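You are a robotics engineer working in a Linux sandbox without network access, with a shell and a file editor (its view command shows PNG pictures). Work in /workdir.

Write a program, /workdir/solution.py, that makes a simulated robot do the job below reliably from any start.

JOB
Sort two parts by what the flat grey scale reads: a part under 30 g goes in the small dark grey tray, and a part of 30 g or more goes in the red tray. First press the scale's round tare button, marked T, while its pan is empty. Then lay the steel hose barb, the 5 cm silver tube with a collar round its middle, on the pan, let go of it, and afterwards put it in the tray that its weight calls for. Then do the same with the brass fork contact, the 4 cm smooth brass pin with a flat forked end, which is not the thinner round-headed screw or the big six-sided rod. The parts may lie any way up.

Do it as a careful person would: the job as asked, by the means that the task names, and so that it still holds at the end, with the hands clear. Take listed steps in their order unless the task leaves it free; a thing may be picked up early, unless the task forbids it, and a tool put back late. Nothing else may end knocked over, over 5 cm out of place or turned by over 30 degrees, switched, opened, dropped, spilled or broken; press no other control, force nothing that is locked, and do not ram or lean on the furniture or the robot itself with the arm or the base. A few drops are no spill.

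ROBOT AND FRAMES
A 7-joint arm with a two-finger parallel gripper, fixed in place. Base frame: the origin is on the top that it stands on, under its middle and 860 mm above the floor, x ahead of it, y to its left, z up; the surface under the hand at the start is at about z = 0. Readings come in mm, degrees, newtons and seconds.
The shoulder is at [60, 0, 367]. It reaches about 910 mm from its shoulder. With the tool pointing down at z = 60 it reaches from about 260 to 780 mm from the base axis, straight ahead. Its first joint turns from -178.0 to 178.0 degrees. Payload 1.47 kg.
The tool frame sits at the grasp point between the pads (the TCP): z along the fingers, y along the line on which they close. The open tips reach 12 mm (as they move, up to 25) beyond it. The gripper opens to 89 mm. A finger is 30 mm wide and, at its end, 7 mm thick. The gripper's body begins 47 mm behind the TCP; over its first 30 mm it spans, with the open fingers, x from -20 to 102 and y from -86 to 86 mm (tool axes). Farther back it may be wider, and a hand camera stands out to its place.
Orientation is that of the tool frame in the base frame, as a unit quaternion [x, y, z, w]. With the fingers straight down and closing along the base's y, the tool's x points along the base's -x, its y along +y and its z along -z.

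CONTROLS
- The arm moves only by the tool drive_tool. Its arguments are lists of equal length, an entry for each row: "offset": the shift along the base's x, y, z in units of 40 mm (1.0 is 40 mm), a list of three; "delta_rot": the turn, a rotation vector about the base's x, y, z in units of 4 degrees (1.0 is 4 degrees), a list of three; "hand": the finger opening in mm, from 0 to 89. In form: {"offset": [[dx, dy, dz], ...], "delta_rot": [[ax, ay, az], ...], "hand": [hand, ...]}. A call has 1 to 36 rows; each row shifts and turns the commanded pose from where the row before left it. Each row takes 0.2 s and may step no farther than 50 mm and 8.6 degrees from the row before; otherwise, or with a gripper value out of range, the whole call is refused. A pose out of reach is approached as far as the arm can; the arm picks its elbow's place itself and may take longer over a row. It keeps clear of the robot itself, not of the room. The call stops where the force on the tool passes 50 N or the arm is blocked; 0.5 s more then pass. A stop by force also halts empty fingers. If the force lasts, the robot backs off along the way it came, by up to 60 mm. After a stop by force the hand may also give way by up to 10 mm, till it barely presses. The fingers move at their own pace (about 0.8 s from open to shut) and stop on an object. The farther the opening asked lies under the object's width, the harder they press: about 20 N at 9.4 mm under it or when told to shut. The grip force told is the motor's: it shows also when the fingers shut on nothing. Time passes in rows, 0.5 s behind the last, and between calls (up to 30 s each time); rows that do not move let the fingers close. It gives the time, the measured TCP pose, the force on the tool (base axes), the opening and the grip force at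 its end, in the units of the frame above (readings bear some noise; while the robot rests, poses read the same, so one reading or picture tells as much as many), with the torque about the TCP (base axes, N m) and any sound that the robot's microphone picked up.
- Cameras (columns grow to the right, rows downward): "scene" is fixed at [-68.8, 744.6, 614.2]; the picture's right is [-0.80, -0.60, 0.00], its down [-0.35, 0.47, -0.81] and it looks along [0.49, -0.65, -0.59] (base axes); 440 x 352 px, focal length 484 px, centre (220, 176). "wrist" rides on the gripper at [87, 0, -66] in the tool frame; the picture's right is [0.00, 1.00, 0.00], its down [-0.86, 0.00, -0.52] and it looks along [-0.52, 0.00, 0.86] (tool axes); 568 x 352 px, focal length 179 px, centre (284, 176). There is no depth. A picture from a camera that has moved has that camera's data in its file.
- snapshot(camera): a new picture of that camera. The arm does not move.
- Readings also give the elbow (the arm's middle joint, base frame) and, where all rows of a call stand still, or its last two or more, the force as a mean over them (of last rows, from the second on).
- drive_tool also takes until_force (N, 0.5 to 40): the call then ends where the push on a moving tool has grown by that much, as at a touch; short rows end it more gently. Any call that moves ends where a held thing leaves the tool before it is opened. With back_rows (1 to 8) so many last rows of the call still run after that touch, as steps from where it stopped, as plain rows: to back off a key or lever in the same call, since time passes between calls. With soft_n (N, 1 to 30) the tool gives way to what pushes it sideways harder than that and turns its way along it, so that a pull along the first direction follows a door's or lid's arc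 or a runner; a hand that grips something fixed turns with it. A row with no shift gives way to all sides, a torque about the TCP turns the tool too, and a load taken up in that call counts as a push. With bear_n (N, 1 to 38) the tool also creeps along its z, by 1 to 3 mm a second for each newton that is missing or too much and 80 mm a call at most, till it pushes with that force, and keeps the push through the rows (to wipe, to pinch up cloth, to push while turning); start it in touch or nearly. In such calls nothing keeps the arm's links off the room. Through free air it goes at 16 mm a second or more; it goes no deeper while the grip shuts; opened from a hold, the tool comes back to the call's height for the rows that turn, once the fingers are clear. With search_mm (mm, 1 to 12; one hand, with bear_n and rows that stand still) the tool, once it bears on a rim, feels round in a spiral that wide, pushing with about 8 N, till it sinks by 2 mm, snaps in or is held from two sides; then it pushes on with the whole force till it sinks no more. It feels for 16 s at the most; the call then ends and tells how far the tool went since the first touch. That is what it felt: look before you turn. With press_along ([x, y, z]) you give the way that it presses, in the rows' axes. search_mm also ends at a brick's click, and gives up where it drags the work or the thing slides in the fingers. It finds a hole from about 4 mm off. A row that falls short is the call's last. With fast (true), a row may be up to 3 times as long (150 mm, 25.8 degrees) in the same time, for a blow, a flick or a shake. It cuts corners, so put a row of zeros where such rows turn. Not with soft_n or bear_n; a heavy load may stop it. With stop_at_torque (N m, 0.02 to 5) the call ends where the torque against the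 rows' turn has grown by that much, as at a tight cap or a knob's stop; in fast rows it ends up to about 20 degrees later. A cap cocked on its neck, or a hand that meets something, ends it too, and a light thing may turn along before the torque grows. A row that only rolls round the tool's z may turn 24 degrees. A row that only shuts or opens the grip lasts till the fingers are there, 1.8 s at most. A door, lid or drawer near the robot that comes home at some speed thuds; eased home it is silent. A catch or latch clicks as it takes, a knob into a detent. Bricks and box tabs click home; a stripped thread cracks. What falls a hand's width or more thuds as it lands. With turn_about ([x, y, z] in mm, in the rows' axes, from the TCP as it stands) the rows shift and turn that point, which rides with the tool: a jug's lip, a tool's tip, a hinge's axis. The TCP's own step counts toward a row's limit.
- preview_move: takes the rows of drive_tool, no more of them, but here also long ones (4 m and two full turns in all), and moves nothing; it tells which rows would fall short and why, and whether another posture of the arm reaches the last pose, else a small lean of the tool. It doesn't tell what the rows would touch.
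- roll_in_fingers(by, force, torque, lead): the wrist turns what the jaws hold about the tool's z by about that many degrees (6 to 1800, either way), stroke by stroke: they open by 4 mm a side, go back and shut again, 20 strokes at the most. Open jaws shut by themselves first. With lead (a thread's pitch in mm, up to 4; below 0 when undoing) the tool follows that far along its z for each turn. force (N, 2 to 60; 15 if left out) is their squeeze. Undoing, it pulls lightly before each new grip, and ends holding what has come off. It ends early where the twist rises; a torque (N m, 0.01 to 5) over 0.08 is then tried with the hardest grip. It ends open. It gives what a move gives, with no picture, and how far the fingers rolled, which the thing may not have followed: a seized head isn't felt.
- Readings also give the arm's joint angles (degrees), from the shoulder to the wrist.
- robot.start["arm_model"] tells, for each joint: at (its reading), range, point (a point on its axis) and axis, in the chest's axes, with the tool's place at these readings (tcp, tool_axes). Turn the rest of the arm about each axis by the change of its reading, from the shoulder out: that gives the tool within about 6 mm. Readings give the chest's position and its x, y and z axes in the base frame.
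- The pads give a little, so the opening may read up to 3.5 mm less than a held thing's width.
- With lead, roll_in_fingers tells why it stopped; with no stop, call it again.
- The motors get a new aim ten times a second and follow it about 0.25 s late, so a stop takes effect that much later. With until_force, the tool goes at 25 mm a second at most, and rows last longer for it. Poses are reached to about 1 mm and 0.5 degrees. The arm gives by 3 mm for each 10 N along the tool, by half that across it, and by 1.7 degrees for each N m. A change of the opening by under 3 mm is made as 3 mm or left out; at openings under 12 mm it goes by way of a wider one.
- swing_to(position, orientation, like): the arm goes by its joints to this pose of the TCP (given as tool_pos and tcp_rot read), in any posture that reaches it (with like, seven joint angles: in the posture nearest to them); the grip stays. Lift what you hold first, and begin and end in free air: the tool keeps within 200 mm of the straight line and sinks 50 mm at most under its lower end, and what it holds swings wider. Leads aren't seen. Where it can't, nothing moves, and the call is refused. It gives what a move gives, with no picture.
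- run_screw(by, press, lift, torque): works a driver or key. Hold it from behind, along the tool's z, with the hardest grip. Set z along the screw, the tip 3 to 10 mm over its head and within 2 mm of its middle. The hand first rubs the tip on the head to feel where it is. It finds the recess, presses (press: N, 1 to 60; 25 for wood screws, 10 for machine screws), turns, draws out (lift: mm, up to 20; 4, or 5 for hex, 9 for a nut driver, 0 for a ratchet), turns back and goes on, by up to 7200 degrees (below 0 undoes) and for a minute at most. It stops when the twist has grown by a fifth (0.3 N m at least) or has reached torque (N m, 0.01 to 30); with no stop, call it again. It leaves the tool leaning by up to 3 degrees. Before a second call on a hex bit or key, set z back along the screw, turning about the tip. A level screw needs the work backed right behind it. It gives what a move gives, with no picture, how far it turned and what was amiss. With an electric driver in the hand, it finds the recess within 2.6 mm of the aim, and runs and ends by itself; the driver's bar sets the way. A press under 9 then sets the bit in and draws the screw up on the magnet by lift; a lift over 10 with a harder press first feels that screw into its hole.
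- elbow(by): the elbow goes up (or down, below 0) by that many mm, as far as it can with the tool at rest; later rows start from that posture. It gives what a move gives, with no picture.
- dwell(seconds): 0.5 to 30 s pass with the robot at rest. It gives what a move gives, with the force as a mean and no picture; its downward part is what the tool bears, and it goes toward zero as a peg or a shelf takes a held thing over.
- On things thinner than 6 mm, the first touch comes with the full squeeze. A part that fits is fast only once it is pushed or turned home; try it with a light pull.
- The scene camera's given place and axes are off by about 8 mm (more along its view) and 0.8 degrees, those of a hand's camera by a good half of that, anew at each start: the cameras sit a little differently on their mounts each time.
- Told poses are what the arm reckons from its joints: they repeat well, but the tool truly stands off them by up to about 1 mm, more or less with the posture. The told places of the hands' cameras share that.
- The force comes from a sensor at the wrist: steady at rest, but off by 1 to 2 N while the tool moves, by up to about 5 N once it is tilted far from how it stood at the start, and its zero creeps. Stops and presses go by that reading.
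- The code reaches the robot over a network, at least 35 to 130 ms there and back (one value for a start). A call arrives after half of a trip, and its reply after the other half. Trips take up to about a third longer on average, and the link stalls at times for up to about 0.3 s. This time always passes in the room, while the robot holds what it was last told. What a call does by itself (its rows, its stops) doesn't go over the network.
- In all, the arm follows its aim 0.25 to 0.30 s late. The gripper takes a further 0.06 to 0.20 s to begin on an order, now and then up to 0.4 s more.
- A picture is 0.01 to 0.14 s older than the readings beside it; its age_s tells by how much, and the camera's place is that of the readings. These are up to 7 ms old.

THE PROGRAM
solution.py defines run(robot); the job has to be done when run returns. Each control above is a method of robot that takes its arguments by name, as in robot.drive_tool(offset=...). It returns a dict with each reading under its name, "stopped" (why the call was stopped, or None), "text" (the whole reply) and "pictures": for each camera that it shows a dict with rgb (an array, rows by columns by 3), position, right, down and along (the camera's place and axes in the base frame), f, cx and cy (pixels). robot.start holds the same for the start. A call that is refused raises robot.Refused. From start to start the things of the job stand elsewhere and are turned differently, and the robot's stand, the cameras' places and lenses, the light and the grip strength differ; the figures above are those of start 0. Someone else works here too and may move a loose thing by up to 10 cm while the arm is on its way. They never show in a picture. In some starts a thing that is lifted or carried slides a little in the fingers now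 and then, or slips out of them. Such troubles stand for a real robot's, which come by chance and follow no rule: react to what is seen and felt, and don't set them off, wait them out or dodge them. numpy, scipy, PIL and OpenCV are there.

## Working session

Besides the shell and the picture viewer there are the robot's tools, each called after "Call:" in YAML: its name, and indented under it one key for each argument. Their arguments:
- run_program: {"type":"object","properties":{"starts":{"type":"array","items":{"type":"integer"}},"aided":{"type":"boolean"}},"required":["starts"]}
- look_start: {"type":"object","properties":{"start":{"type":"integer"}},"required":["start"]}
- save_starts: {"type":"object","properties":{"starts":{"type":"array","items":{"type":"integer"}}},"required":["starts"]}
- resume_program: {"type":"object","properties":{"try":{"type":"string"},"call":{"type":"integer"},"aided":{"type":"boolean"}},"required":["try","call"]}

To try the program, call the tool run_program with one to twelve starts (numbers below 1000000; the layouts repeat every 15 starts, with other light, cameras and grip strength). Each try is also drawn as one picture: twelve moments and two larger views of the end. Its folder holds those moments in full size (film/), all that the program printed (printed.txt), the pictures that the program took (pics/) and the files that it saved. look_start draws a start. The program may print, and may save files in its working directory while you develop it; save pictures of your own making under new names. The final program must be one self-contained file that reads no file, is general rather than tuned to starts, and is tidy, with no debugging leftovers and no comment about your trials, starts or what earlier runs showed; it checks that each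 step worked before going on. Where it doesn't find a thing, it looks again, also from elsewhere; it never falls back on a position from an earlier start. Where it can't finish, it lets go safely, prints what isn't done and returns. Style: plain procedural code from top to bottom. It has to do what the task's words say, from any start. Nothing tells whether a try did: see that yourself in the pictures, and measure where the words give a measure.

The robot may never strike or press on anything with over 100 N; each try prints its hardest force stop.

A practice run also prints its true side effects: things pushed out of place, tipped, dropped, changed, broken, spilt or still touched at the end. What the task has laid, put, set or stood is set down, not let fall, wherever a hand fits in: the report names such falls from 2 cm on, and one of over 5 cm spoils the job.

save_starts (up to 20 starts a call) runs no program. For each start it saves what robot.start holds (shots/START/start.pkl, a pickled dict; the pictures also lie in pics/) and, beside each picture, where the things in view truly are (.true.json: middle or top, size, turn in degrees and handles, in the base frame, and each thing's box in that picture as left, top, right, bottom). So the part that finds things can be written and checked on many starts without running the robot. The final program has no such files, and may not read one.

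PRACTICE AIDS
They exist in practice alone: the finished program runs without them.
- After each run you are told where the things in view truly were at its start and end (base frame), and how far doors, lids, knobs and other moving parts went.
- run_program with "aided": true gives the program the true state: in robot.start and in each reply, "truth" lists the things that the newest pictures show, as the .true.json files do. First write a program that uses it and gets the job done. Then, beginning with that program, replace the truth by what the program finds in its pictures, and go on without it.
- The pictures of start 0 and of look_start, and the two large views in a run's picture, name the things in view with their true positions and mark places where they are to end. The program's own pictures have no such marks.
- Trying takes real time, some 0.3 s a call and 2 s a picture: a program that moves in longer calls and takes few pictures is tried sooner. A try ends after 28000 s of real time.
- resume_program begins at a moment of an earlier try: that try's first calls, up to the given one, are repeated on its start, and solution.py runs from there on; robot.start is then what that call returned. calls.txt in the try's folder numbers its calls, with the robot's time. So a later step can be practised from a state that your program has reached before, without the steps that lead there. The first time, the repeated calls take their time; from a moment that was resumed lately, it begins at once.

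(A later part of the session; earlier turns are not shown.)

View /workdir/my/v.png

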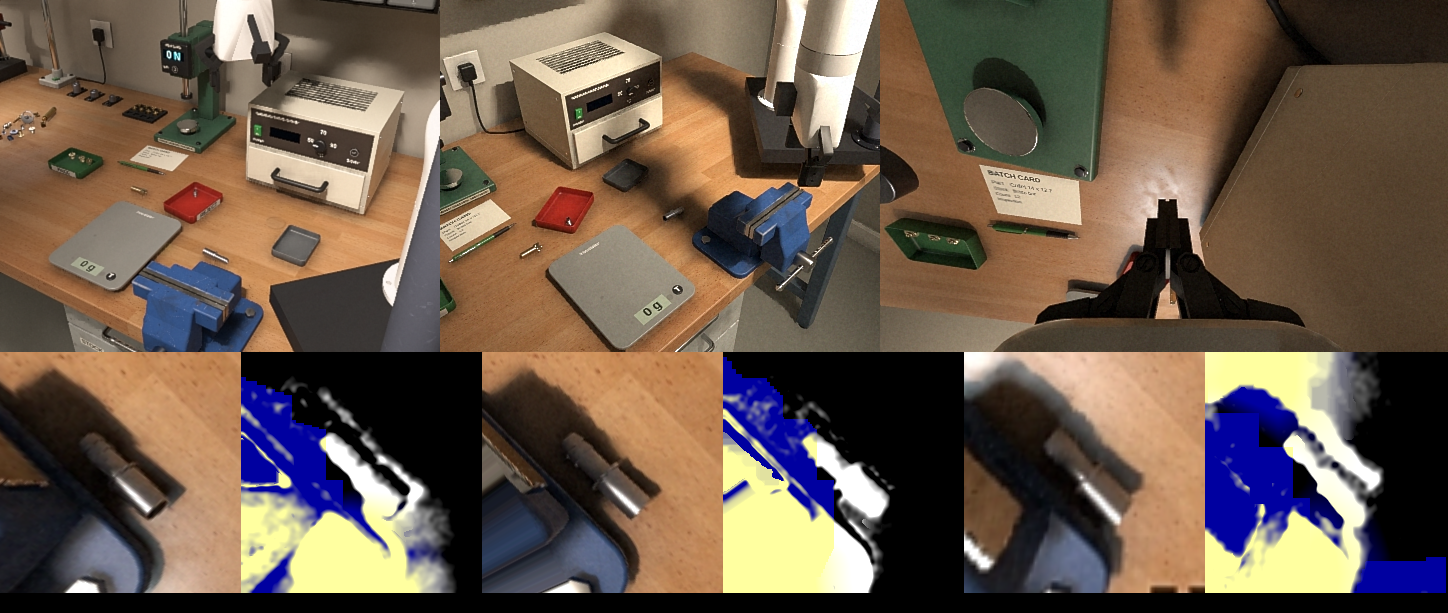

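```bash
cd /workdir; cat my/build.sh; cat my/p1.py
```

```text
cd /workdir/my; cat p1.py p2.py > sol.py
if [ "$1" = final ]; then cp sol.py ../solution.py; else cat sol.py dev.py $1 > ../solution.py; fi
python3 -c "import ast;ast.parse(open('/workdir/solution.py').read())"; wc -l sol.py
"""Tare the scale, weigh two small parts on it and lay each in the tray that its weight calls for."""
import cv2
import numpy as np
from scipy import ndimage, optimize
from scipy.spatial import cKDTree
from scipy.spatial.transform import Rotation

# Lengths are in mm, angles in degrees. A thing's yaw is the heading of its length.
LIMIT_GRAMS = 30
BOXES = {"scale": (220, 170, 18), "grey tray": (90, 70, 18), "red tray": (110, 85, 22)}
PARTS = {"hose barb": (51, 13, 18), "fork contact": (40, 11, 12)}
FLOORS = {"bench": 0, "scale": 18, "grey tray": 4, "red tray": 4}
# Places on the scale, whose yaw points away from its display.
PAN, DISPLAY, BUTTON = (18, 0), (-86, 0), (-86, -55)
# How the metals' colours differ from the grey of the scale.
TINTS = {"hose barb": (-0.05, -0.28), "fork contact": (0.45, 0.36)}
# The display's type: the digits and the unit, drawn in cells of 1.22 mm.
GLYPHS = """
...++++... ....++.... ...++++... ...+++.... ......++.. ..+++++++. ....+++... .++++++++. ...++++... ...++++... ..........
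..#####+.. ..+###+... ..######.. .+#####+.. .....###+. .+######+. ..+#####.. +########. .+######.. .+#####+.. ..........
.+##++##+. .+####+... .###++##+. .###++##+. ....+###.. .+#++++++. .+##++##+. .++++++##. .##+++##+. .###++##+. ..........
.##+..+#+. .#+.##+... .##+..+##. +##...+##. ...+#+##+. .+#+...... .+#+...+.. ......##+. .##+..+##. +##...+##. ..++++.+++
.##...+##. ....##+... ......+##. ......+#+. ...##.##+. .##+.++... .##+...... .....+#+.. .##+..+##. +##...+##. .+#######+
+##...+##. ....##+... ......##+. ....++##.. ..+#+.##+. .#######+. .##++##+.. .....##... .+##++##+. +##+..+##. .##+..+##+
+##...+##. ....##+... ....+###.. ...+###... .+#+..##+. .###++###. .#######+. ....+#+... ..+####+.. .###++###. .##+...##+
+##...+##. ....##+... ...+###... ...+++##+. .##...##+. .++...+##+ .##+..+##. ...+##.... .+#+.+##+. .+####+##. +##....##+
.##...+##. ....##+... ..+##+.... ......+##. +#++++##++ .......##+ .##+...##+ ...+#+.... +##...+##. ...++.+##. +##....##+
.##+..+##. ....##+... .+##+..... +++...+##. +######### .++....##+ .##+...##+ ...##+.... +##...+##. ..+...+#+. .##+...##+
.+##..##+. ....##+... .###+++++. +##+..+##. .+++++##++ .##+..+##. .+##..+##. ..+##..... +##+..+##. .##+.+##+. .##+..+##+
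..#####+.. .########+ +########. .+######+. ......##+. .+######+. ..######+. ..+##..... .+######+. .+#####+.. .+####+##+
...++++... .+++++++++ .++++++++. ..+###++.. ......++.. ..++##++.. ...+###+.. ..+++..... ..+###++.. ..++#++... ..++++.##+
"""
# The score that two sightings of a thing have to reach on average.
SURE = {"scale": 0.42, "grey tray": 0.42, "red tray": 0.42, "hose barb": 0.57, "fork contact": 0.48}
CAMERA = np.array([87, 0, -66])
# The hand and wrist as balls: the middle in the tool's axes, and the radius.
HAND = np.array([(x, side * y, z, radius) for side in (-1, 1) for x, y, z, radius in (
    (0, 13, 8, 18), (0, 24, -20, 22), (0, 38, -48, 22), (0, 44, -74, 28), (0, 14, -76, 30), (40, 16, -76, 28),
    (76, 18, -75, 28), (0, 26, -115, 42), (0, 8, -165, 48), (0, 8, -220, 50), (0, 8, -275, 55), (0, 8, -330, 60))])
# This far above the bench a held part passes over the trays and hasn't far to fall; the tool is then at about LOW_Z.
LIFT, LOW_Z = 41, 68

state = {}
things = {}


# Geometry

def heading(degrees):
    return np.stack([np.cos(np.radians(degrees)), np.sin(np.radians(degrees))], -1)


def bearing(xy):
    return np.degrees(np.arctan2(xy[1], xy[0]))


def wrap(degrees, period=360):
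    return (degrees + period / 2) % period - period / 2


def ramp(value, zero, one):
    return np.clip((value - zero) / (one - zero), 0, 1)


def spot_on(thing, offset):
    return thing["xy"] + np.asarray(offset) @ heading(thing["yaw"] + np.array([0, 90]))


def outside(points, xy, yaw, size):
    """How far points lie outside a rectangle; below zero inside it."""
    return (np.abs((points - xy) @ heading(yaw + np.array([0, 90])).T) - np.array(size[:2]) / 2).max(-1)


def outside_box(points, name):
    return outside(points, things[name]["xy"], things[name]["yaw"], BOXES[name])


def make_grid(xy, half_x, half_y, cell, yaw=0.0):
    steps = [cell * np.arange(-round(half / cell), round(half / cell) + 1) for half in (half_x, half_y)]
    return spot_on({"xy": np.asarray(xy), "yaw": yaw}, np.stack(np.meshgrid(*steps), -1))


def at_height(xy, z):
    return np.concatenate([xy, np.full(np.shape(xy)[:-1] + (1,), float(z))], -1)


def tip_reach(opening):
    return 24.9 - 0.0027 * (opening - 20.0) ** 2


# Pictures

def camera_pose(view, mount=None):
    mount = state["mount"] if mount is None else mount
    turn = Rotation.from_rotvec(mount[3:], degrees=True).as_matrix()
    return view["place"] + view["axes"] @ mount[:3], view["axes"] @ turn


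def project(view, points):
    place, axes = camera_pose(view)
    local = (points - place) @ axes
    return np.clip(view["f"] * local[..., :2] / np.maximum(local[..., 2:], 1e-3) + view["centre"], -9999, 9999)


def on_plane(view, pixels, z, mount=None):
    place, axes = camera_pose(view, mount)
    flat = (pixels - view["centre"]) / view["f"]
    rays = np.concatenate([flat, np.ones_like(flat[..., :1])], -1) @ axes.T
    return place[:2] + rays[..., :2] * (z - place[2]) / rays[..., 2:]


def covered(view, corners):
    """The pixels that a convex body with these corners covers."""
    mask = np.zeros(view["rgb"].shape[:2], np.uint8)
    return cv2.fillConvexPoly(mask, cv2.convexHull(np.round(project(view, corners)).astype(np.int32)), 1) > 0


def make_view(picture, position, axes, opening, holding):
    """A wrist picture with its camera's data and the mask of what the hand leaves in sight."""
    view = {"rgb": np.asarray(picture["rgb"], np.float32), "place": np.asarray(picture["position"], float),
            "axes": np.column_stack([picture["right"], picture["down"], picture["along"]]),
            "f": picture["f"], "centre": np.array([picture["cx"], picture["cy"]]) - 0.5}
    half, tip = opening / 2, tip_reach(opening)
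    slabs = [(38, [(-70, -46), (70, -46), (-70, -60), (70, -60)])]
    if holding:
        slabs.append((32, [(-half, tip), (half, tip), (-half, tip - 18), (half, tip - 18)]))
    for side in (-1, 1):
        slabs.append((16, np.array([(half - 1, tip + 1), (half + 8, tip + 1), (half + 14, -12), (half - 1, -40)]) * (side, 1)))
        slabs.append((19, np.array([(half, tip - 34), (half + 18, tip - 34), (half * 0.6 + 62, -46), (5, -46)]) * (side, 1)))
    hand = [covered(view, np.array([(x, y, z) for y, z in outline for x in (-deep, deep)]) @ axes.T + position)
            for deep, outline in slabs]
    view["shown"] = ~ndimage.maximum_filter(np.any(hand, 0), 7)
    return view


def top_view(view, grid, z, shown=True):
    """The picture laid onto a level grid at height z, and which cells it shows."""
    pixels = project(view, at_height(grid, z)).astype(np.float32)
    seen = cv2.remap((view["shown"] & shown).astype(np.uint8), pixels, None, cv2.INTER_NEAREST) > 0
    return cv2.remap(view["rgb"], pixels, None, cv2.INTER_LINEAR, borderMode=cv2.BORDER_REPLICATE), seen


def lightness(rgb):
    return np.log(rgb + 6).mean(-1)


def tint(rgb):
    """Warmth (red over blue) and greenness (green over both), which shadows hardly change."""
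    r, g, b = np.moveaxis(np.log(rgb + 6), -1, 0)
    return np.stack([r - b, 4 * (2 * g - r - b)], -1)


def is_wood(rgb):
    colour = tint(rgb)
    return (colour[..., 0] > 0.35) & (np.abs(colour[..., 1] + 0.1) < 0.8)


def calibrate(views, centre):
    """Find how the camera sits on its mount, so that the bench's grain agrees between views."""
    grid = make_grid(centre, 420, 420, 2)
    maps = []
    for view in views:
        rgb, seen = top_view(view, grid, 0)
        light = lightness(rgb)
        grain = np.clip(cv2.GaussianBlur(light, (0, 0), 0.8) - cv2.GaussianBlur(light, (0, 0), 4), -0.04, 0.04)
        good = seen & is_wood(cv2.blur(rgb, (3, 3)))
        maps.append((grain * good, cv2.blur(good.astype(np.float32), (33, 33)) > 0.97))
    pairs = []
    for i, j in zip(*np.triu_indices(len(views), 1)):
        first, second = [], []
        for row, col in np.argwhere((maps[i][1] & maps[j][1])[32:-32:12, 32:-32:12]) * 12 + 32:
            match = cv2.matchTemplate(maps[j][0][row - 28:row + 29, col - 28:col + 29],
                                      maps[i][0][row - 16:row + 17, col - 16:col + 17], cv2.TM_CCOEFF_NORMED)
            r, c = np.unravel_index(match.argmax(), match.shape)
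            if match[r, c] > 0.45 and 0 < r < 24 and 0 < c < 24:
                shift = [k - 12 + (a - b) / (2 * (a + b - 2 * m) - 1e-9)
                         for k, (a, m, b) in ((c, match[r, c - 1:c + 2]), (r, match[r - 1:r + 2, c]))]
                first.append([*grid[row, col], 0])
                second.append([*(grid[row, col] + 2 * np.array(shift)), 0])
        if first:
            pairs.append((views[i], project(views[i], np.array(first)), views[j], project(views[j], np.array(second))))

    def gaps(mount):
        apart = [(on_plane(a, p, 0, mount) - on_plane(b, q, 0, mount)).ravel() for a, p, b, q in pairs]
        return np.concatenate(apart + [mount / (5, 5, 5, 0.5, 0.5, 0.5)])

    for soft in (4, 1):
        state["mount"] = optimize.least_squares(gaps, state["mount"], loss="cauchy", f_scale=soft).x


def edge_points(view, neighbours):
    """The edges that a view shows, placed in space by their shift in views taken beside it."""
    def mean(image):
        return cv2.blur(image, (7, 7))

    own, *others = [cv2.GaussianBlur(lightness(v["rgb"]), (0, 0), 0.8) - 4.5 for v in [view] + neighbours]
    size, shown = own.shape[::-1], view["shown"].astype(np.float32)
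    own_mean = mean(own)
    own_spread = mean(own * own) - own_mean ** 2
    corners = np.array([[100, 50], [400, 50], [400, 200], [100, 200]], np.float32)
    top = view["place"][2]
    levels = top - 1 / np.linspace(1 / (top + 150), 1 / 130, 80)
    scores = np.zeros((len(levels),) + own.shape, np.float32)
    for score, z in zip(scores, levels):
        spots = at_height(on_plane(view, corners, z), z)
        for neighbour, other in zip(neighbours, others):
            warp = cv2.getPerspectiveTransform(project(neighbour, spots).astype(np.float32), corners)
            moved = cv2.warpPerspective(other, warp, size)
            moved_mean = mean(moved)
            spread = np.abs(own_spread * (mean(moved * moved) - moved_mean ** 2))
            both = mean(shown * cv2.warpPerspective(shown, warp, size)) > 0.99
            score += both * (mean(own * moved) - own_mean * moved_mean) / (np.sqrt(spread) + 1e-4) / len(neighbours)
    best = scores.argmax(0)
    rival = np.where(np.abs(np.arange(len(levels))[:, None, None] - best) > 4, scores, 0).max(0)
    slope = np.hypot(*np.gradient(own))
    good = (scores.max(0) > np.maximum(0.88, rival + 0.06)) & (slope > 0.6 * ndimage.maximum_filter(slope, 7))
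    rows, cols = np.nonzero(good & (best < len(levels) - 1))
    z = levels[best[rows, cols]]
    return np.column_stack([on_plane(view, np.column_stack([cols, rows]), z[:, None]), z])


def map_obstacles(points, views):
    """Map columns under all raised points, less those through which other views see the bench.

    Where no view shows the air above a point, the thing may be taller and wider than it seems.
    """
    def count(masks, points):
        return sum(ndimage.map_coordinates(mask.astype(float), project(view, points).T[::-1], order=0)
                   for view, mask in zip(views, masks))

    points = points[(points[:, 2] > 40) & (np.hypot(points[:, 0], points[:, 1]) < 1000)]
    points = points[outside_box(points[:, :2], "scale") > 10]
    points = points[count([ndimage.minimum_filter(is_wood(view["rgb"]) & view["shown"], 5) for view in views], points) < 2]
    points = points[cKDTree(points).query(points, 30)[0][:, -1] < 25]
    cells = np.round(points[:, :2] / 8).astype(int) + 128
    heights, topless = np.zeros((2, 256, 256))
    np.maximum.at(heights, tuple(cells.T), points[:, 2])
    topless[tuple(cells[count([view["shown"] for view in views], points + (0, 0, 50)) == 0].T)] = 1
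    heights[ndimage.binary_dilation(topless, iterations=2)] = 440
    columns = np.argwhere(heights[..., None] > np.arange(0, 440, 8)) - (128, 128, 0)
    state.update(heights=ndimage.maximum_filter(heights, 3), obstacles=cKDTree(8.0 * np.vstack([columns, (0, 0, 0)])))


def is_hidden(camera, spots):
    """Whether a mapped obstacle stands between the camera and spots on the bench."""
    hidden = False
    for share in np.linspace(0.06, 0.9, 28):
        cells = np.clip(np.round((spots + share * (camera[..., :2] - spots)) / 8).astype(int) + 128, 0, 255)
        hidden = hidden | (state["heights"][cells[..., 0], cells[..., 1]] > share * camera[..., 2])
    return hidden


# Finding things

def best_rectangle(signs, seen, grid, size, rim, yaws):
    """The rectangle with the most signs all along its inside and the fewest in a rim round it."""
    cell = np.linalg.norm(grid[0, 1] - grid[0, 0])
    reach = round((np.hypot(*size[:2]) / 2 + rim) / cell)
    local, centres = make_grid((0, 0), reach * cell, reach * cell, cell), grid[reach:-reach, reach:-reach]
    layers = [(signs * seen).astype(np.float32), seen.astype(np.float32)]
    best = {"score": -9}
    for yaw in yaws:
        out = outside(local, 0, yaw, size)
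        inner = ramp(out, cell / 2, -cell / 2) * ramp(out, -3 * rim, -2 * rim)
        outer = ramp(out, -cell / 2, cell / 2) * ramp(out, rim + cell / 2, rim - cell / 2)
        ends = [inner * ramp(side * local @ heading(yaw), 0.1 * size[0], 0.3 * size[0]) for side in (-1, 1)]
        (around, around_seen), *insides = [
            [cv2.matchTemplate(layer, (mask / mask.sum()).astype(np.float32), cv2.TM_CCORR) for layer in layers]
            for mask in [outer, inner] + ends * (size[0] < 60)]
        insides = [total / np.maximum(share, 0.75) for total, share in insides]
        score = (insides[0] + np.min(insides, 0)) / 2 - (around + 0.02) / (around_seen + 0.02)
        row, col = np.unravel_index(score.argmax(), score.shape)
        if score[row, col] > best["score"]:
            best = {"score": score[row, col], "xy": centres[row, col], "yaw": yaw}
    return best


def search(views, signs_of, size, rim, near, span):
    """Fit a rectangle within span of a place, first roughly and then finely."""
    found, yaws = {"xy": near}, np.arange(0, 180, 10)
    for cell, span in ((rim / 3, span), (rim / 6, 0.7 * rim)):
        half = span + np.hypot(*size[:2]) / 2 + rim
        grid = make_grid(found["xy"], half, half, cell)
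        signs, seen = np.array([signs_of(view, grid) for view in views]).swapaxes(0, 1)
        mean = (signs * seen).sum(0) / np.maximum(seen.sum(0), min(len(views), 2))
        found = best_rectangle(mean, seen.max(0), grid, size, rim, yaws)
        yaws = found["yaw"] + np.arange(-8, 9)
    return found


def box_signs(view, grid, name):
    """Cells that have the box's colour both at its foot and at its top, and the cells in sight."""
    layers = []
    for z in (0, BOXES[name][2]):
        rgb, seen = top_view(view, grid, z)
        warmth, green = np.moveaxis(tint(rgb) - state["grey"], -1, 0)
        if name == "red tray":
            signs = ramp(green, -0.8, -2.2) * ramp(warmth, 0.1, 0.4)
        else:
            signs = ramp(warmth, 0.35, 0.1) * ramp(np.abs(green), 1.3, 0.9) * ramp(warmth, -0.5, -0.3)
        if name == "grey tray":
            signs *= ramp(lightness(rgb) - state["light"], 0.55, 0.25) * (outside_box(grid, "scale") > 0)
        layers.append((signs, seen))
    return np.min(layers, 0)


def find_box(views, name, near, span):
    found = search(views, lambda view, grid: box_signs(view, grid, name), BOXES[name], 10, near, span)
    if name == "scale":
        # Glare can bleach the green display, so the known direction stands unless the other end is clearly greener.
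        known, green = things.get(name, found)["yaw"], []
        found["yaw"] = known + wrap(found["yaw"] - known, 180)
        for turn in (0, 180):
            patch = make_grid(spot_on(dict(found, yaw=found["yaw"] + turn), DISPLAY), 9, 26, 2, found["yaw"])
            shots = [top_view(view, patch, FLOORS[name]) for view in views]
            green.append(max(np.median((tint(rgb) - state["grey"])[..., 1] * seen) for rgb, seen in shots))
        found["yaw"] += 180 * (green[1] > green[0] + 0.25)
    return found


def box_corners(name, grow, heights):
    flat = spot_on(things[name], np.array([(1, 1), (1, -1), (-1, -1), (-1, 1)]) * (np.array(BOXES[name][:2]) / 2 + grow))
    return np.concatenate([at_height(flat, z) for z in heights])


def floor_pixels(view, floor):
    """The pixels that show the bare bench, the scale's top or the inside of a tray."""
    if floor == "bench":
        return ~np.any([covered(view, box_corners(name, 3, (0, size[2]))) for name, size in BOXES.items()], 0)
    return np.all([covered(view, box_corners(floor, -8 if floor == "scale" else -4, [z])) for z in (FLOORS[floor] + 4, BOXES[floor][2])], 0)


def part_signs(view, grid, name, floor, z):
    """Cells at height z whose colour lies toward the part's metal from that of the floor round them.

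    Steel has nearly the colour of the grey tray, so there it is told by its streaks of light.
    """
    def around(values):
        return cv2.blur(values.astype(np.float32), (round(70 / cell),) * 2) + 1e-4

    cell = np.linalg.norm(grid[0, 1] - grid[0, 0])
    rgb, seen = top_view(view, grid, z, floor_pixels(view, floor))
    if not seen.any():
        return np.zeros((2,) + seen.shape)
    rgb = cv2.GaussianBlur(rgb, (0, 0), 1.0 / cell)
    colour, light = tint(rgb) - state["grey"], lightness(rgb) - state["light"]
    if floor == "bench":
        plain = seen & (colour[..., 0] > 0.22) & (np.abs(colour[..., 1] + 0.2) < 0.7)
    else:
        plain = seen & (np.linalg.norm(colour - np.median(colour[seen], 0), axis=-1) < 0.8)
    ground = around(colour * plain[..., None]) / around(plain)[..., None]
    toward = TINTS[name] - ground
    signs = ramp(((colour - ground) * toward).sum(-1) / np.maximum((toward ** 2).sum(-1), 0.05), 0.15, 0.65)
    foreign = np.linalg.norm(colour - TINTS[name], axis=-1)
    signs *= ramp(foreign, 1.3, 0.9)
    streak = round(7 / cell)
    signs = np.where(light > around(light * plain) / around(plain) + 0.25, ndimage.grey_closing(signs, streak), signs)
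    if floor == "bench":
        signs *= ~ndimage.maximum_filter(seen & ~plain & (foreign > 1.5), round(10 / cell)) * ramp(light, -1.5, -1.1)
        # A patch that runs out of sight may be a corner of something large.
        blind = ~top_view(view, grid, z)[1] | is_hidden(view["place"], grid) | (np.linalg.norm(grid, axis=-1) < 235)
        patches = seen & (signs > 0.6)
        seen &= ~blind & ~ndimage.binary_propagation(patches & ndimage.binary_dilation(blind, iterations=2), mask=patches)
    if (name, floor) == ("hose barb", "grey tray"):
        streaks = ndimage.grey_closing(light, streak) - ndimage.grey_opening(light, streak)
        signs = ramp(ndimage.grey_closing(streaks * ndimage.minimum_filter(seen, streak), streak), 0.1, 0.3)
        signs *= ramp(cv2.blur((ground - colour)[..., 1], (streak // 2 + 1,) * 2), -0.02, 0.07)
    for spot in state["ruled out"]:
        signs *= np.linalg.norm(grid - spot, axis=-1) > 30
    return signs, seen * ramp(around(plain) / around(seen), 0.35, 0.6)


def leaning_signs(view, grid, name):
    """The signs of a part over all floors together, at the height of the boxes' edges."""
    signs, seen = np.array([part_signs(view, grid, name, floor, 19) for floor in FLOORS]).swapaxes(0, 1)
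    return (signs * (seen > 0)).max(0), seen.max(0)


def find_part(views, name, near, span):
    """The best fit of a part that lies flat on one of the floors or leans on the edge of a box."""
    size, finds = PARTS[name], []
    for floor, height in FLOORS.items():
        centre, reach = near, span
        if floor != "bench":
            if outside_box(near, floor) > span:
                continue
            if span > BOXES[floor][0] / 2:
                centre, reach = things[floor]["xy"], BOXES[floor][0] / 2
        z = height + size[2] / 2 - 1
        found = search(views, lambda view, grid: part_signs(view, grid, name, floor, z), size, 6, centre, reach)
        finds.append(dict(found, floor=floor, leaning=False))
    found = search(views, lambda view, grid: leaning_signs(view, grid, name), size, 6, near, span)
    ends = spot_on(found, [(-0.4 * size[0], 0), (0.4 * size[0], 0)])
    if any(outside_box(ends, box).min() < -3 < 3 < outside_box(ends, box).max() for box in BOXES):
        finds.append(dict(found, floor="bench", leaning=True))
    return max(finds, key=lambda found: found["score"])


def read_display(view):
    """The whole grams that the display shows, or None where it can't be made out."""
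    scale = things["scale"]
    rgb, seen = top_view(view, make_grid(spot_on(scale, DISPLAY), 36, 17, 0.61, scale["yaw"] - 90), FLOORS["scale"])
    light = lightness(rgb[::-1])
    ink = cv2.morphologyEx(light, cv2.MORPH_BLACKHAT, np.ones((13, 13)))
    *digits, unit = np.array([[[".+#".index(mark) for mark in word] for word in line.split()]
                              for line in GLYPHS.strip().splitlines()], np.float32).swapaxes(0, 1)
    scores = []
    for grams in range(100):
        text = np.hstack([digits[grams // 10] * (grams >= 10), digits[grams % 10], np.zeros_like(unit)[:, :5], unit])
        text = cv2.GaussianBlur(cv2.resize(text, None, fx=2, fy=2), (0, 0), 0.8)
        scores.append(cv2.matchTemplate(ink, text, cv2.TM_CCOEFF_NORMED).max())
    return int(np.argmax(scores)) if seen[10:-10, 10:-10].all() and max(scores) > 0.78 else None


def find(views, name, near, span):
    return (find_box if name in BOXES else find_part)(views, name, near, span)


def free_room(view, name, floor, centre):
    """A function that tells how far points on a floor lie from walls and from other things."""
    grid = make_grid(centre, 90, 90, 1)
    rgb, seen = top_view(view, grid, FLOORS[floor] + 5)
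    free = np.ones_like(seen)
    for other, thing in things.items():
        out = outside(grid, thing["xy"], thing["yaw"], {**BOXES, **PARTS}[other])
        if other == name:
            seen &= (out > 4) | (state["held"] == name)
        else:
            free &= out < -3 if other == floor else out > 0
    colour = tint(cv2.blur(rgb, (3, 3)))
    if (free & seen).any():
        odd = seen & (np.linalg.norm(colour - np.median(colour[free & seen], 0), axis=-1) > 1.1)
        free &= ~ndimage.binary_opening(odd, iterations=2)
    room = ndimage.distance_transform_edt(free) - ndimage.distance_transform_edt(~free)
    return lambda points: ndimage.map_coordinates(room, (points - grid[0, 0]).T[::-1], order=1, mode="nearest")
```

```bash
cd /workdir; cat my/p2.py; ls my; ls
```

```text
# Moving

def tool_axes(yaw, lean=0):
    """The tool pointing down with its camera toward yaw, leaned so that the camera looks more downward."""
    return Rotation.from_euler("ZXY", [yaw, 180, lean], degrees=True).as_matrix()


def hand_pose(xy, z, yaw):
    """A pose of the downward tool, with its yaw counted within the wrist's range."""
    return np.array([xy[0], xy[1], z, bearing(xy) + wrap(yaw - bearing(xy))], float)


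def tool_now():
    return np.array(state["reply"]["tool_pos"], float), Rotation.from_quat(state["reply"]["tcp_rot"]).as_matrix()


def pose_now():
    position, axes = tool_now()
    return hand_pose(position, position[2], bearing(axes[:, 1]) + 90)


def note(reply, may_stop=False):
    """Keep the newest readings, and raise if the held part is gone or the arm was stopped unexpectedly."""
    state["reply"] = reply
    name = state["held"]
    if name and reply["width"] < 6:
        state["held"] = None
        things[name] = dict(things[name], xy=pose_now()[:2], score=0)
        raise RuntimeError(f"the {name} slipped out of the fingers")
    if reply["stopped"] and not may_stop:
        raise RuntimeError(f"the arm was stopped: {reply['stopped']}")
    return reply


def drive(robot, goal, step=35, **guard):
    """Go straight to a pose of the downward tool, or as far as it gets."""
    start = pose_now()
    rows = int(np.clip(np.ceil(max(np.linalg.norm((goal - start)[:3]) / step, abs(goal[3] - start[3]) / 7.5)), 1, 36))
    axes = [tool_now()[1]] + [tool_axes(yaw) for yaw in np.linspace(start[3], goal[3], rows + 1)[1:]]
    turns = np.array([Rotation.from_matrix(b @ a.T).as_rotvec(degrees=True) for a, b in zip(axes, axes[1:])])
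    turns *= np.minimum(1, 8.5 / (np.linalg.norm(turns, axis=1, keepdims=True) + 1e-9))
    return note(robot.drive_tool(offset=[((goal - start)[:3] / rows / 40).tolist()] * rows, delta_rot=(turns / 4).tolist(),
                                 hand=[state["opening"]] * rows, **guard), may_stop=True)


def shift(robot, by):
    """Shift the tool without turning it."""
    rows = int(np.ceil(np.linalg.norm(by) / 40 + 1e-6))
    return note(robot.drive_tool(offset=[(np.array(by) / rows / 40).tolist()] * rows, delta_rot=[[0, 0, 0]] * rows,
                                 hand=[state["opening"]] * rows))


def set_fingers(robot, opening):
    state["opening"] = float(opening)
    return shift(robot, (0, 0, 0))["width"]


def swing(robot, camera, yaw, lean):
    """Bring the camera to a high place, with the elbow up."""
    axes = tool_axes(yaw, lean)
    position = camera - axes @ CAMERA
    note(robot.swing_to(position=position.tolist(), orientation=Rotation.from_matrix(axes).as_quat().tolist(),
                        like=[bearing(position), 0, 0, 130, 0, 50, wrap(bearing(position) - yaw)]))


def clearance(poses):
    """How far the hand keeps from obstacles, mapped or felt, and from the ends of its reach, up to 40 mm."""
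    poses = np.atleast_2d(poses)
    ahead, across = heading(poses[:, None, 3]), heading(poses[:, None, 3] + 90)
    balls = np.dstack([poses[:, None, :2] + HAND[:, :1] * ahead + HAND[:, 1:2] * across, poses[:, None, 2] - HAND[:, 2]])
    gap = (state["obstacles"].query(balls, distance_upper_bound=110)[0] - HAND[:, 3]).min(1)
    for bump in state["bumps"]:
        gap = np.minimum(gap, np.linalg.norm(poses[:, :3] - bump, axis=1) / 2)
    radius = np.hypot(poses[:, 0], poses[:, 1])
    return np.minimum(np.minimum(gap, 40), np.minimum(radius - 245, 795 - radius))


def awkwardness(poses):
    """A cost for poses that come near obstacles, wind up the wrist or need a long turn."""
    poses = np.atleast_2d(poses)
    wound = np.abs(poses[:, 3] - bearing(poses.T))
    return (0.12 * np.maximum(35 - clearance(poses), 0) ** 2 + 0.5 * np.maximum(wound - 120, 0) + 10 * np.maximum(wound - 155, 0)
            + 0.06 * np.abs(poses[:, 3] - pose_now()[3]))


def travel(robot, goal):
    """Go to a pose by the shortest way that keeps clear, round obstacles rather than over them."""
    if clearance(goal)[0] < -20:
        raise RuntimeError("there is no room for the hand")
    start = pose_now()
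    middle = (start + goal)[:2] / 2
    vias = [middle, start[:2], goal[:2]] + [middle + r * heading(a) for r in (70, 140) for a in range(0, 360, 45)]
    routes = []
    for rise in (0, 70, 150, 240):
        z = max(start[2], goal[2]) + rise
        for via in vias:
            for yaw in ((start[3] + goal[3]) / 2, start[3], goal[3]):
                route = np.array([start, [*start[:2], z, start[3]], [*via, z, yaw], [*goal[:2], z, goal[3]], goal])
                lengths = np.linalg.norm(np.diff(route, axis=0), axis=1)
                gaps = [clearance(np.linspace(a, b, int(n / 15) + 2)) for a, b, n in zip(route, route[1:], lengths)]
                tight = sum(n * np.mean(np.maximum(30 - gap, 0) ** 2) for n, gap in zip(lengths, gaps))
                routes.append((lengths.sum() + 2 * rise + tight / 20 + 0.01 * len(routes), route, gaps))
        if min(cost for cost, _, _ in routes) < 4 * (rise + 70):
            break
    _, route, gaps = min(routes, key=lambda entry: entry[0])
    if np.allclose(route[2], (route[1] + route[3]) / 2):
        route, gaps = route[[0, 1, 3, 4]], [gaps[0], np.r_[gaps[1], gaps[2]], gaps[3]]
    for before, pose, gap in zip(route, route[1:], gaps):
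        guard = {"until_force": 8} if gap.min() < 20 else {}
        if np.abs(pose - pose_now()).max() > 2 and drive(robot, pose, 25 if state["held"] else 35, **guard)["stopped"]:
            state["bumps"].append(pose_now()[:3])
            drive(robot, before, until_force=8)
            raise RuntimeError("something is in the hand's way")


def descend(robot, z, step, force):
    """Go straight down to z or to a touch; tell the height reached."""
    goal = state["over"].copy()
    goal[2] = z
    return drive(robot, goal, step, until_force=force)["tool_pos"][2]


def hover(robot, pose, z):
    state["over"] = np.array([pose[0], pose[1], z, pose[3]])
    travel(robot, state["over"])


def go_home(robot):
    travel(robot, hand_pose(state["centre"], 300, bearing(state["centre"])))


def rise(robot, z):
    height = z - pose_now()[2]
    if height > 2:
        shift(robot, (0, 0, height))


# Looking

def take_picture(robot):
    note(robot.dwell(seconds=0.5))
    picture = robot.snapshot(camera="wrist")["pictures"]["wrist"]
    return make_view(picture, *tool_now(), state["reply"]["width"], state["held"])


def look_at(robot, xy, z, slant, yaw=None):
    """Take a picture of a spot from a clear pose at about height z, if possible with the camera toward yaw."""
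    poses = np.array([hand_pose(xy + (slant * (height - CAMERA[2]) - CAMERA[0]) * heading(turn), height, turn)
                      for height in z + np.array([0, 40, 90, 150]) for turn in range(0, 360, 15)])
    cameras = poses[:, :3] + np.column_stack([CAMERA[0] * heading(poses[:, 3]), [-CAMERA[2]] * len(poses)])
    cost = awkwardness(poses) + 0.6 * (poses[:, 2] - z)
    cost += (z - 40) / 1500 * np.linalg.norm(poses[:, :2] - state["centre"], axis=1)
    cost += 15 * sum(is_hidden(cameras, spot) for spot in make_grid(xy, 25, 25, 25).reshape(-1, 2))
    if yaw is not None:
        cost += 0.4 * np.abs(wrap(poses[:, 3] - yaw))
    state["opening"] = 0.0
    travel(robot, poses[cost.argmin()])
    return take_picture(robot)


def find_workplace(robot):
    """Look round from high up, first where the fixed camera points, till the scale is in sight."""
    scene = robot.start["pictures"]["scene"]
    place, along = np.array(scene["position"]), np.array(scene["along"])
    for turn in (0, 45, -45, 90, -90):
        way = bearing(place - along * place[2] / along[2]) + turn
        swing(robot, at_height(500 * heading(way), 480), way, 33)
        view = take_picture(robot)
        wood = view["rgb"][is_wood(view["rgb"]) & view["shown"]]
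        if len(wood) < 5000:
            continue
        state["grey"] = np.median(tint(wood), 0) - (0.59, 0.05)
        state["light"] = np.percentile(lightness(wood), 75)
        scale, tray = [find_box([view], name, 550 * heading(way), 350) for name in ("scale", "red tray")]
        if scale["score"] > SURE["scale"]:
            middle = 2 * scale["xy"] + tray["xy"] * (tray["score"] > SURE["red tray"])
            state["centre"] = 500 * heading(bearing(middle))
            return
    raise RuntimeError("the scale was not found")


def survey(robot):
    """See the workplace from four sides, fit the camera, find the scale and trays and map the obstacles."""
    centre = state["centre"]
    outward, sideways = heading(bearing(centre) + np.array([0, 90]))
    stations = []
    for out, side, turn in ((-20, 130, -90), (70, -20, -30), (-30, -130, 30), (-90, 10, 100)):
        swing(robot, at_height(centre + out * outward + side * sideways, 470), bearing(centre) + turn, 20)
        stations.append([take_picture(robot)])
        for step in (outward, sideways - outward):
            shift(robot, at_height(40 * step, 0))
            stations[-1].append(take_picture(robot))
    swing(robot, at_height(centre, 370), bearing(centre), 0)
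    views = [station[0] for station in stations]
    for _ in range(2):
        calibrate(views, centre)
    for name in BOXES:
        things[name] = find_box(views, name, centre, 400)
    points = np.concatenate([edge_points(view, neighbours) for view, *neighbours in stations])
    map_obstacles(points, views)
    return views


def is_same(found, known, slack):
    return (found["score"] > 0.35 and np.linalg.norm(found["xy"] - known["xy"]) < slack
            and abs(wrap(found["yaw"] - known["yaw"], 180)) < 15)


def look_for(robot, name):
    """Look round a thing's last known place from changing sides and heights, till two sightings agree."""
    low = 190 if name == "scale" else LOW_Z if state["held"] else 130
    sightings, aim, yaw = [things[name]], things[name]["xy"], None
    for higher, slant in ((0, 0.2), (0, 0.25), (50, 0.45), (50, 0.25), (120, 0.3), (30, 0.3)):
        view = look_at(robot, aim, low + higher, slant, yaw)
        found = find([view], name, aim, 130)
        agreeing = [other["score"] for other in sightings if is_same(found, other, 12)]
        if agreeing and found["score"] > SURE[name] - np.clip(max(agreeing) - SURE[name], -1, 0.07):
            things[name] = found
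            return view
        sightings.append(found)
        aim, yaw = (found if found["score"] > SURE[name] - 0.1 else things[name])["xy"], pose_now()[3] + 100
    return None


def locate(robot, name):
    """Find a thing afresh, near where it was or else anywhere; return the close view that shows it."""
    state["ruled out"] = []
    view = look_for(robot, name)
    if view is None:
        go_home(robot)
        views = survey(robot)
        for _ in range(3 if name in PARTS else 1):
            things[name] = find(views, name, state["centre"], 350)
            view = look_for(robot, name)
            if view is not None:
                break
            state["ruled out"].append(things[name]["xy"])
        else:
            raise LookupError(f"the {name} was not found")
    return view


def locate_neighbours(robot, name):
    """Find afresh the boxes whose edges lie close to a part, since its fall can shift them; tell if there are any."""
    close = [box for box in BOXES if abs(outside_box(things[name]["xy"], box)) < 40]
    for box in close:
        locate(robot, box)
    return bool(close)


def still_there(robot, name, slack):
    """Check from right above a thing that it hasn't moved.

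    Glare can hide it from there, so a doubt is dropped once a fresh look has found it in the same place.
    """
    known, doubted = things[name], state["doubted"].pop(name, None)
    if doubted and is_same(known, doubted, slack):
        return True
    if is_same(find([take_picture(robot)], name, known["xy"], 60), known, slack):
        return True
    state["doubted"][name] = known
    return False


def read_scale(robot):
    """Read the display from one side after another, till two readings agree."""
    readings = []
    for _ in range(2):
        for turn, slant in ((180, 0.1), (180, 0.45), (270, 0.45), (0, 0.45), (90, 0.45)):
            scale = things["scale"]
            grams = read_display(look_at(robot, spot_on(scale, DISPLAY), 110, slant, scale["yaw"] + turn))
            if grams is not None and grams in readings:
                return grams
            readings.append(grams)
        locate(robot, "scale")
    raise RuntimeError("the display could not be read")


# The job

def tare(robot):
    """Press the tare button with the shut fingers till it clicks, and see that the scale reads zero."""
    for force in (4, 6, 9):
        view = locate(robot, "scale")
        for name in PARTS:
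            found = find_part([view], name, spot_on(things["scale"], PAN), 50)
            if found["floor"] == "scale" and found["score"] > SURE[name]:
                locate(robot, name)
                if things[name]["floor"] == "scale":
                    raise LookupError(f"the pan is not empty: the {name} lies on it")
        button = spot_on(things["scale"], BUTTON)
        poses = np.array([hand_pose(button, FLOORS["scale"] + tip_reach(0), yaw) for yaw in range(0, 360, 15)])
        pose = poses[awkwardness(poses).argmin()]
        hover(robot, pose, LOW_Z)
        descend(robot, pose[2] + 10, 4, force)
        descend(robot, pose[2] - 3, 1, force)
        clicked = "click" in state["reply"]["text"]
        rise(robot, LOW_Z)
        if clicked and read_scale(robot) == 0:
            return
    raise RuntimeError("the tare button did not take")


def outline(pose, half_x, inner_y, outer_y):
    """Points that cover two strips, one on each side of the tool's middle."""
    local = [(x, side * y) for x in np.linspace(-half_x, half_x, 5) for y in (inner_y, outer_y) for side in (-1, 1)]
    return spot_on({"xy": pose[:2], "yaw": pose[3]}, local)


def plan_grip(view, name):
    """The best grip: square across the part's middle, or, where walls leave no room, off its middle or by its ends."""
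    part, (length, _, thickness) = things[name], PARTS[name]
    room = free_room(view, name, part["floor"], part["xy"])
    grips = []
    for turn in (0, *range(60, 121, 6)):
        aslant, lengthwise = np.abs(heading(turn))
        width = thickness * aslant + length * lengthwise
        play = max(11 - aslant * length / 2, 0) if turn else 17
        for yaw in part["yaw"] + turn + np.array([0, 180]):
            for along in np.unique(np.linspace(-play, play, 5)):
                pose = hand_pose(part["xy"] + along * heading(yaw), FLOORS[part["floor"]] + tip_reach(width) + 1.8, yaw)
                missed = sum(np.linalg.norm((pose - other)[:2]) < 6 and abs(wrap(pose[3] - other[3], 180)) < 15
                             for other in state["missed"])
                cost = (60 + abs(turn - 90)) * bool(turn) + 2 * abs(along) + 70 * missed + awkwardness(pose)[0]
                for spare in (22, 13, 8):
                    half = (width + spare) / 2
                    lacking = 0 if part["leaning"] else max(4 - room(outline(pose, 15, half, half + 9)).min(), 0)
                    grips.append({"cost": cost + (0.1 + 0.2 * lengthwise) * (22 - spare) ** 2 + 8 * lacking ** 2, "pose": pose,
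                                  "width": width, "opening": width + spare, "square": not (turn or along or part["leaning"])})
    return min(grips, key=lambda grip: grip["cost"])


def pick_up(robot, name, view):
    part, grip = things[name], plan_grip(view, name)
    pose, state["opening"] = grip["pose"], float(grip["opening"])
    hover(robot, pose, pose[2] + 55)
    if not still_there(robot, name, 8):
        raise RuntimeError(f"the {name} doesn't show where it was")
    set_fingers(robot, grip["opening"])
    state["missed"].append(pose)
    if descend(robot, pose[2], 3, 4) > pose[2] + (25 if part["leaning"] else 3):
        raise RuntimeError(f"the fingers met something on the way down to the {name}")
    if part["leaning"]:
        shift(robot, (0, 0, 2.5))
    if not max(PARTS[name][2] - 7.5, 7) < set_fingers(robot, 0) < grip["width"] + 4:
        set_fingers(robot, grip["opening"])
        raise RuntimeError(f"the fingers did not close on the {name}")
    over_floor = pose_now()[2] - FLOORS[part["floor"]]
    state.update(held=name, grip=grip, over_floor=over_floor, missed=[])
    drive(robot, np.array([*pose[:2], over_floor + LIFT, pose[3]]), 10)


def plan_place(view, floor):
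    """The pose at which the held part and the opening fingers have the most room in a tray."""
    name, tray = state["held"], things[floor]
    room = free_room(view, name, floor, tray["xy"])
    poses = np.array([hand_pose(xy, FLOORS[floor] + state["over_floor"], tray["yaw"] + turn)
                      for xy in make_grid(tray["xy"], 24, 16, 4, tray["yaw"]).reshape(-1, 2) for turn in range(0, 360, 15)])
    half = state["reply"]["width"] / 2
    gaps = np.array([room(np.concatenate([outline(pose, 15, half, half + 15), outline(pose, PARTS[name][0] / 2, 0, 8)])).min()
                     for pose in poses])
    return poses[(awkwardness(poses) + 1.5 * np.maximum(16 - gaps, 0) ** 2).argmin()]


def let_go(robot, floor):
    """Lower the held part till it rests on the floor below, and open the fingers."""
    rest, lowest = FLOORS[floor] + state["over_floor"], FLOORS[floor] + tip_reach(state["reply"]["width"]) - 2
    descend(robot, rest + 8, 3, 4)
    if not any(descend(robot, lowest, 1, force) < rest + slack for force, slack in ((2, 2), (3, 5), (7, 10))):
        raise RuntimeError("the part met something on the way down")
    name, state["held"] = state["held"], None
    things[name] = dict(things[name], xy=state["over"][:2], yaw=state["over"][3], score=SURE[name] + 0.1)
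    set_fingers(robot, state["reply"]["width"] + 12)
    drive(robot, state["over"] + (0, 0, 20, 0), 10)


def set_down(robot, floor):
    if floor == "scale":
        poses = np.array([hand_pose(spot_on(things[floor], PAN), FLOORS[floor] + state["over_floor"], yaw)
                          for yaw in things[floor]["yaw"] + np.arange(0, 360, 15)])
        pose = poses[(awkwardness(poses) + 0.3 * np.abs(poses[:, 3] - bearing(poses.T))).argmin()]
    else:
        pose = plan_place(locate(robot, floor), floor)
    hover(robot, pose, state["over_floor"] + LIFT)
    if not still_there(robot, floor, 35 if floor == "scale" else 8):
        if floor == "scale":
            locate(robot, floor)
        raise RuntimeError(f"the {floor} doesn't show where it was")
    let_go(robot, floor)


def sort_part(robot, name):
    """Weigh a part and lay it in its tray, deciding each step from where the part is seen to be.

    A part that couldn't be gripped squarely goes by way of the pan, where it is gripped anew.
    """
    tray, laid = None, False
    for _ in range(16):
        try:
            if not state["held"]:
                view = locate(robot, name)
                if things[name]["floor"] != tray and locate_neighbours(robot, name):
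                    view = locate(robot, name)
                if things[name]["floor"] == tray:
                    return tray
                on_pan = outside(things[name]["xy"], spot_on(things["scale"], PAN), things["scale"]["yaw"], (90, 90)) < 0
                if tray is None and laid and on_pan:
                    grams = read_scale(robot)
                    laid = False
                    if grams == 0:
                        raise RuntimeError("the scale shows no weight")
                    tray = "grey tray" if grams < LIMIT_GRAMS else "red tray"
                    print(f"The {name} weighs {grams} g.")
                pick_up(robot, name, view)
            set_down(robot, tray if tray and state["grip"]["square"] else "scale")
            laid = True
        except RuntimeError as trouble:
            print(f"Trying again: {trouble}.")
            rise(robot, LOW_Z)
    raise LookupError(f"too many tries with the {name}")


def withdraw(robot):
    """Put back what is still held and take the hand up, clear of everything."""
    if state["held"]:
        hover(robot, state["grip"]["pose"], state["over_floor"] + LIFT)
        let_go(robot, things[state["held"]]["floor"])
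    if "obstacles" in state:
        go_home(robot)


def run(robot):
    things.clear()
    state.clear()
    state.update({"reply": robot.start, "mount": np.zeros(6), "opening": 0.0, "held": None,
                  "missed": [], "bumps": [], "ruled out": [], "doubted": {}})
    to_do = ["tare the scale"] + [f"weigh and sort the {name}" for name in PARTS]
    try:
        rise(robot, 340)
        find_workplace(robot)
        views = survey(robot)
        for name in PARTS:
            things[name] = find_part(views, name, state["centre"], 350)
        tare(robot)
        to_do.pop(0)
        for name in PARTS:
            print(f"The {name} lies in the {sort_part(robot, name)}.")
            to_do.pop(0)
    except (RuntimeError, LookupError, robot.Refused) as trouble:
        print(f"Stopped: {trouble}. Not done: {'; '.join(to_do)}.")
    try:
        withdraw(robot)
    except (RuntimeError, robot.Refused) as trouble:
        print(f"The hand could not withdraw: {trouble}.")
base.py
build.sh
collect1.py
collect2.py
collect3.py
data.py
dev.py
drops.py
glyphs.pkl
lay.py
mont.py
p1.py
p1_v1.py
p2.py
p2_v1.py
scene_a.png
scene_b.png
show.py
show2.py
showlog.py
sol.py
t1.py
t10.py
t11.py
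t12.py
t13.py
t14.py
t15.py
t16.py
t17.py
t18.py
t19.py
t2.py
t20.py
t21.py
t22.py
t23.py
t24.py
t25.py
t3.py
t4.py
t5.py
t6.py
t7.py
t8.py
t9.py
tr.py
tr2.py
v.png
v1.png
v2.png
vis.py
wrist_a.png
wrist_b.png
my
pics
runs
shots
solution.py
start0
```

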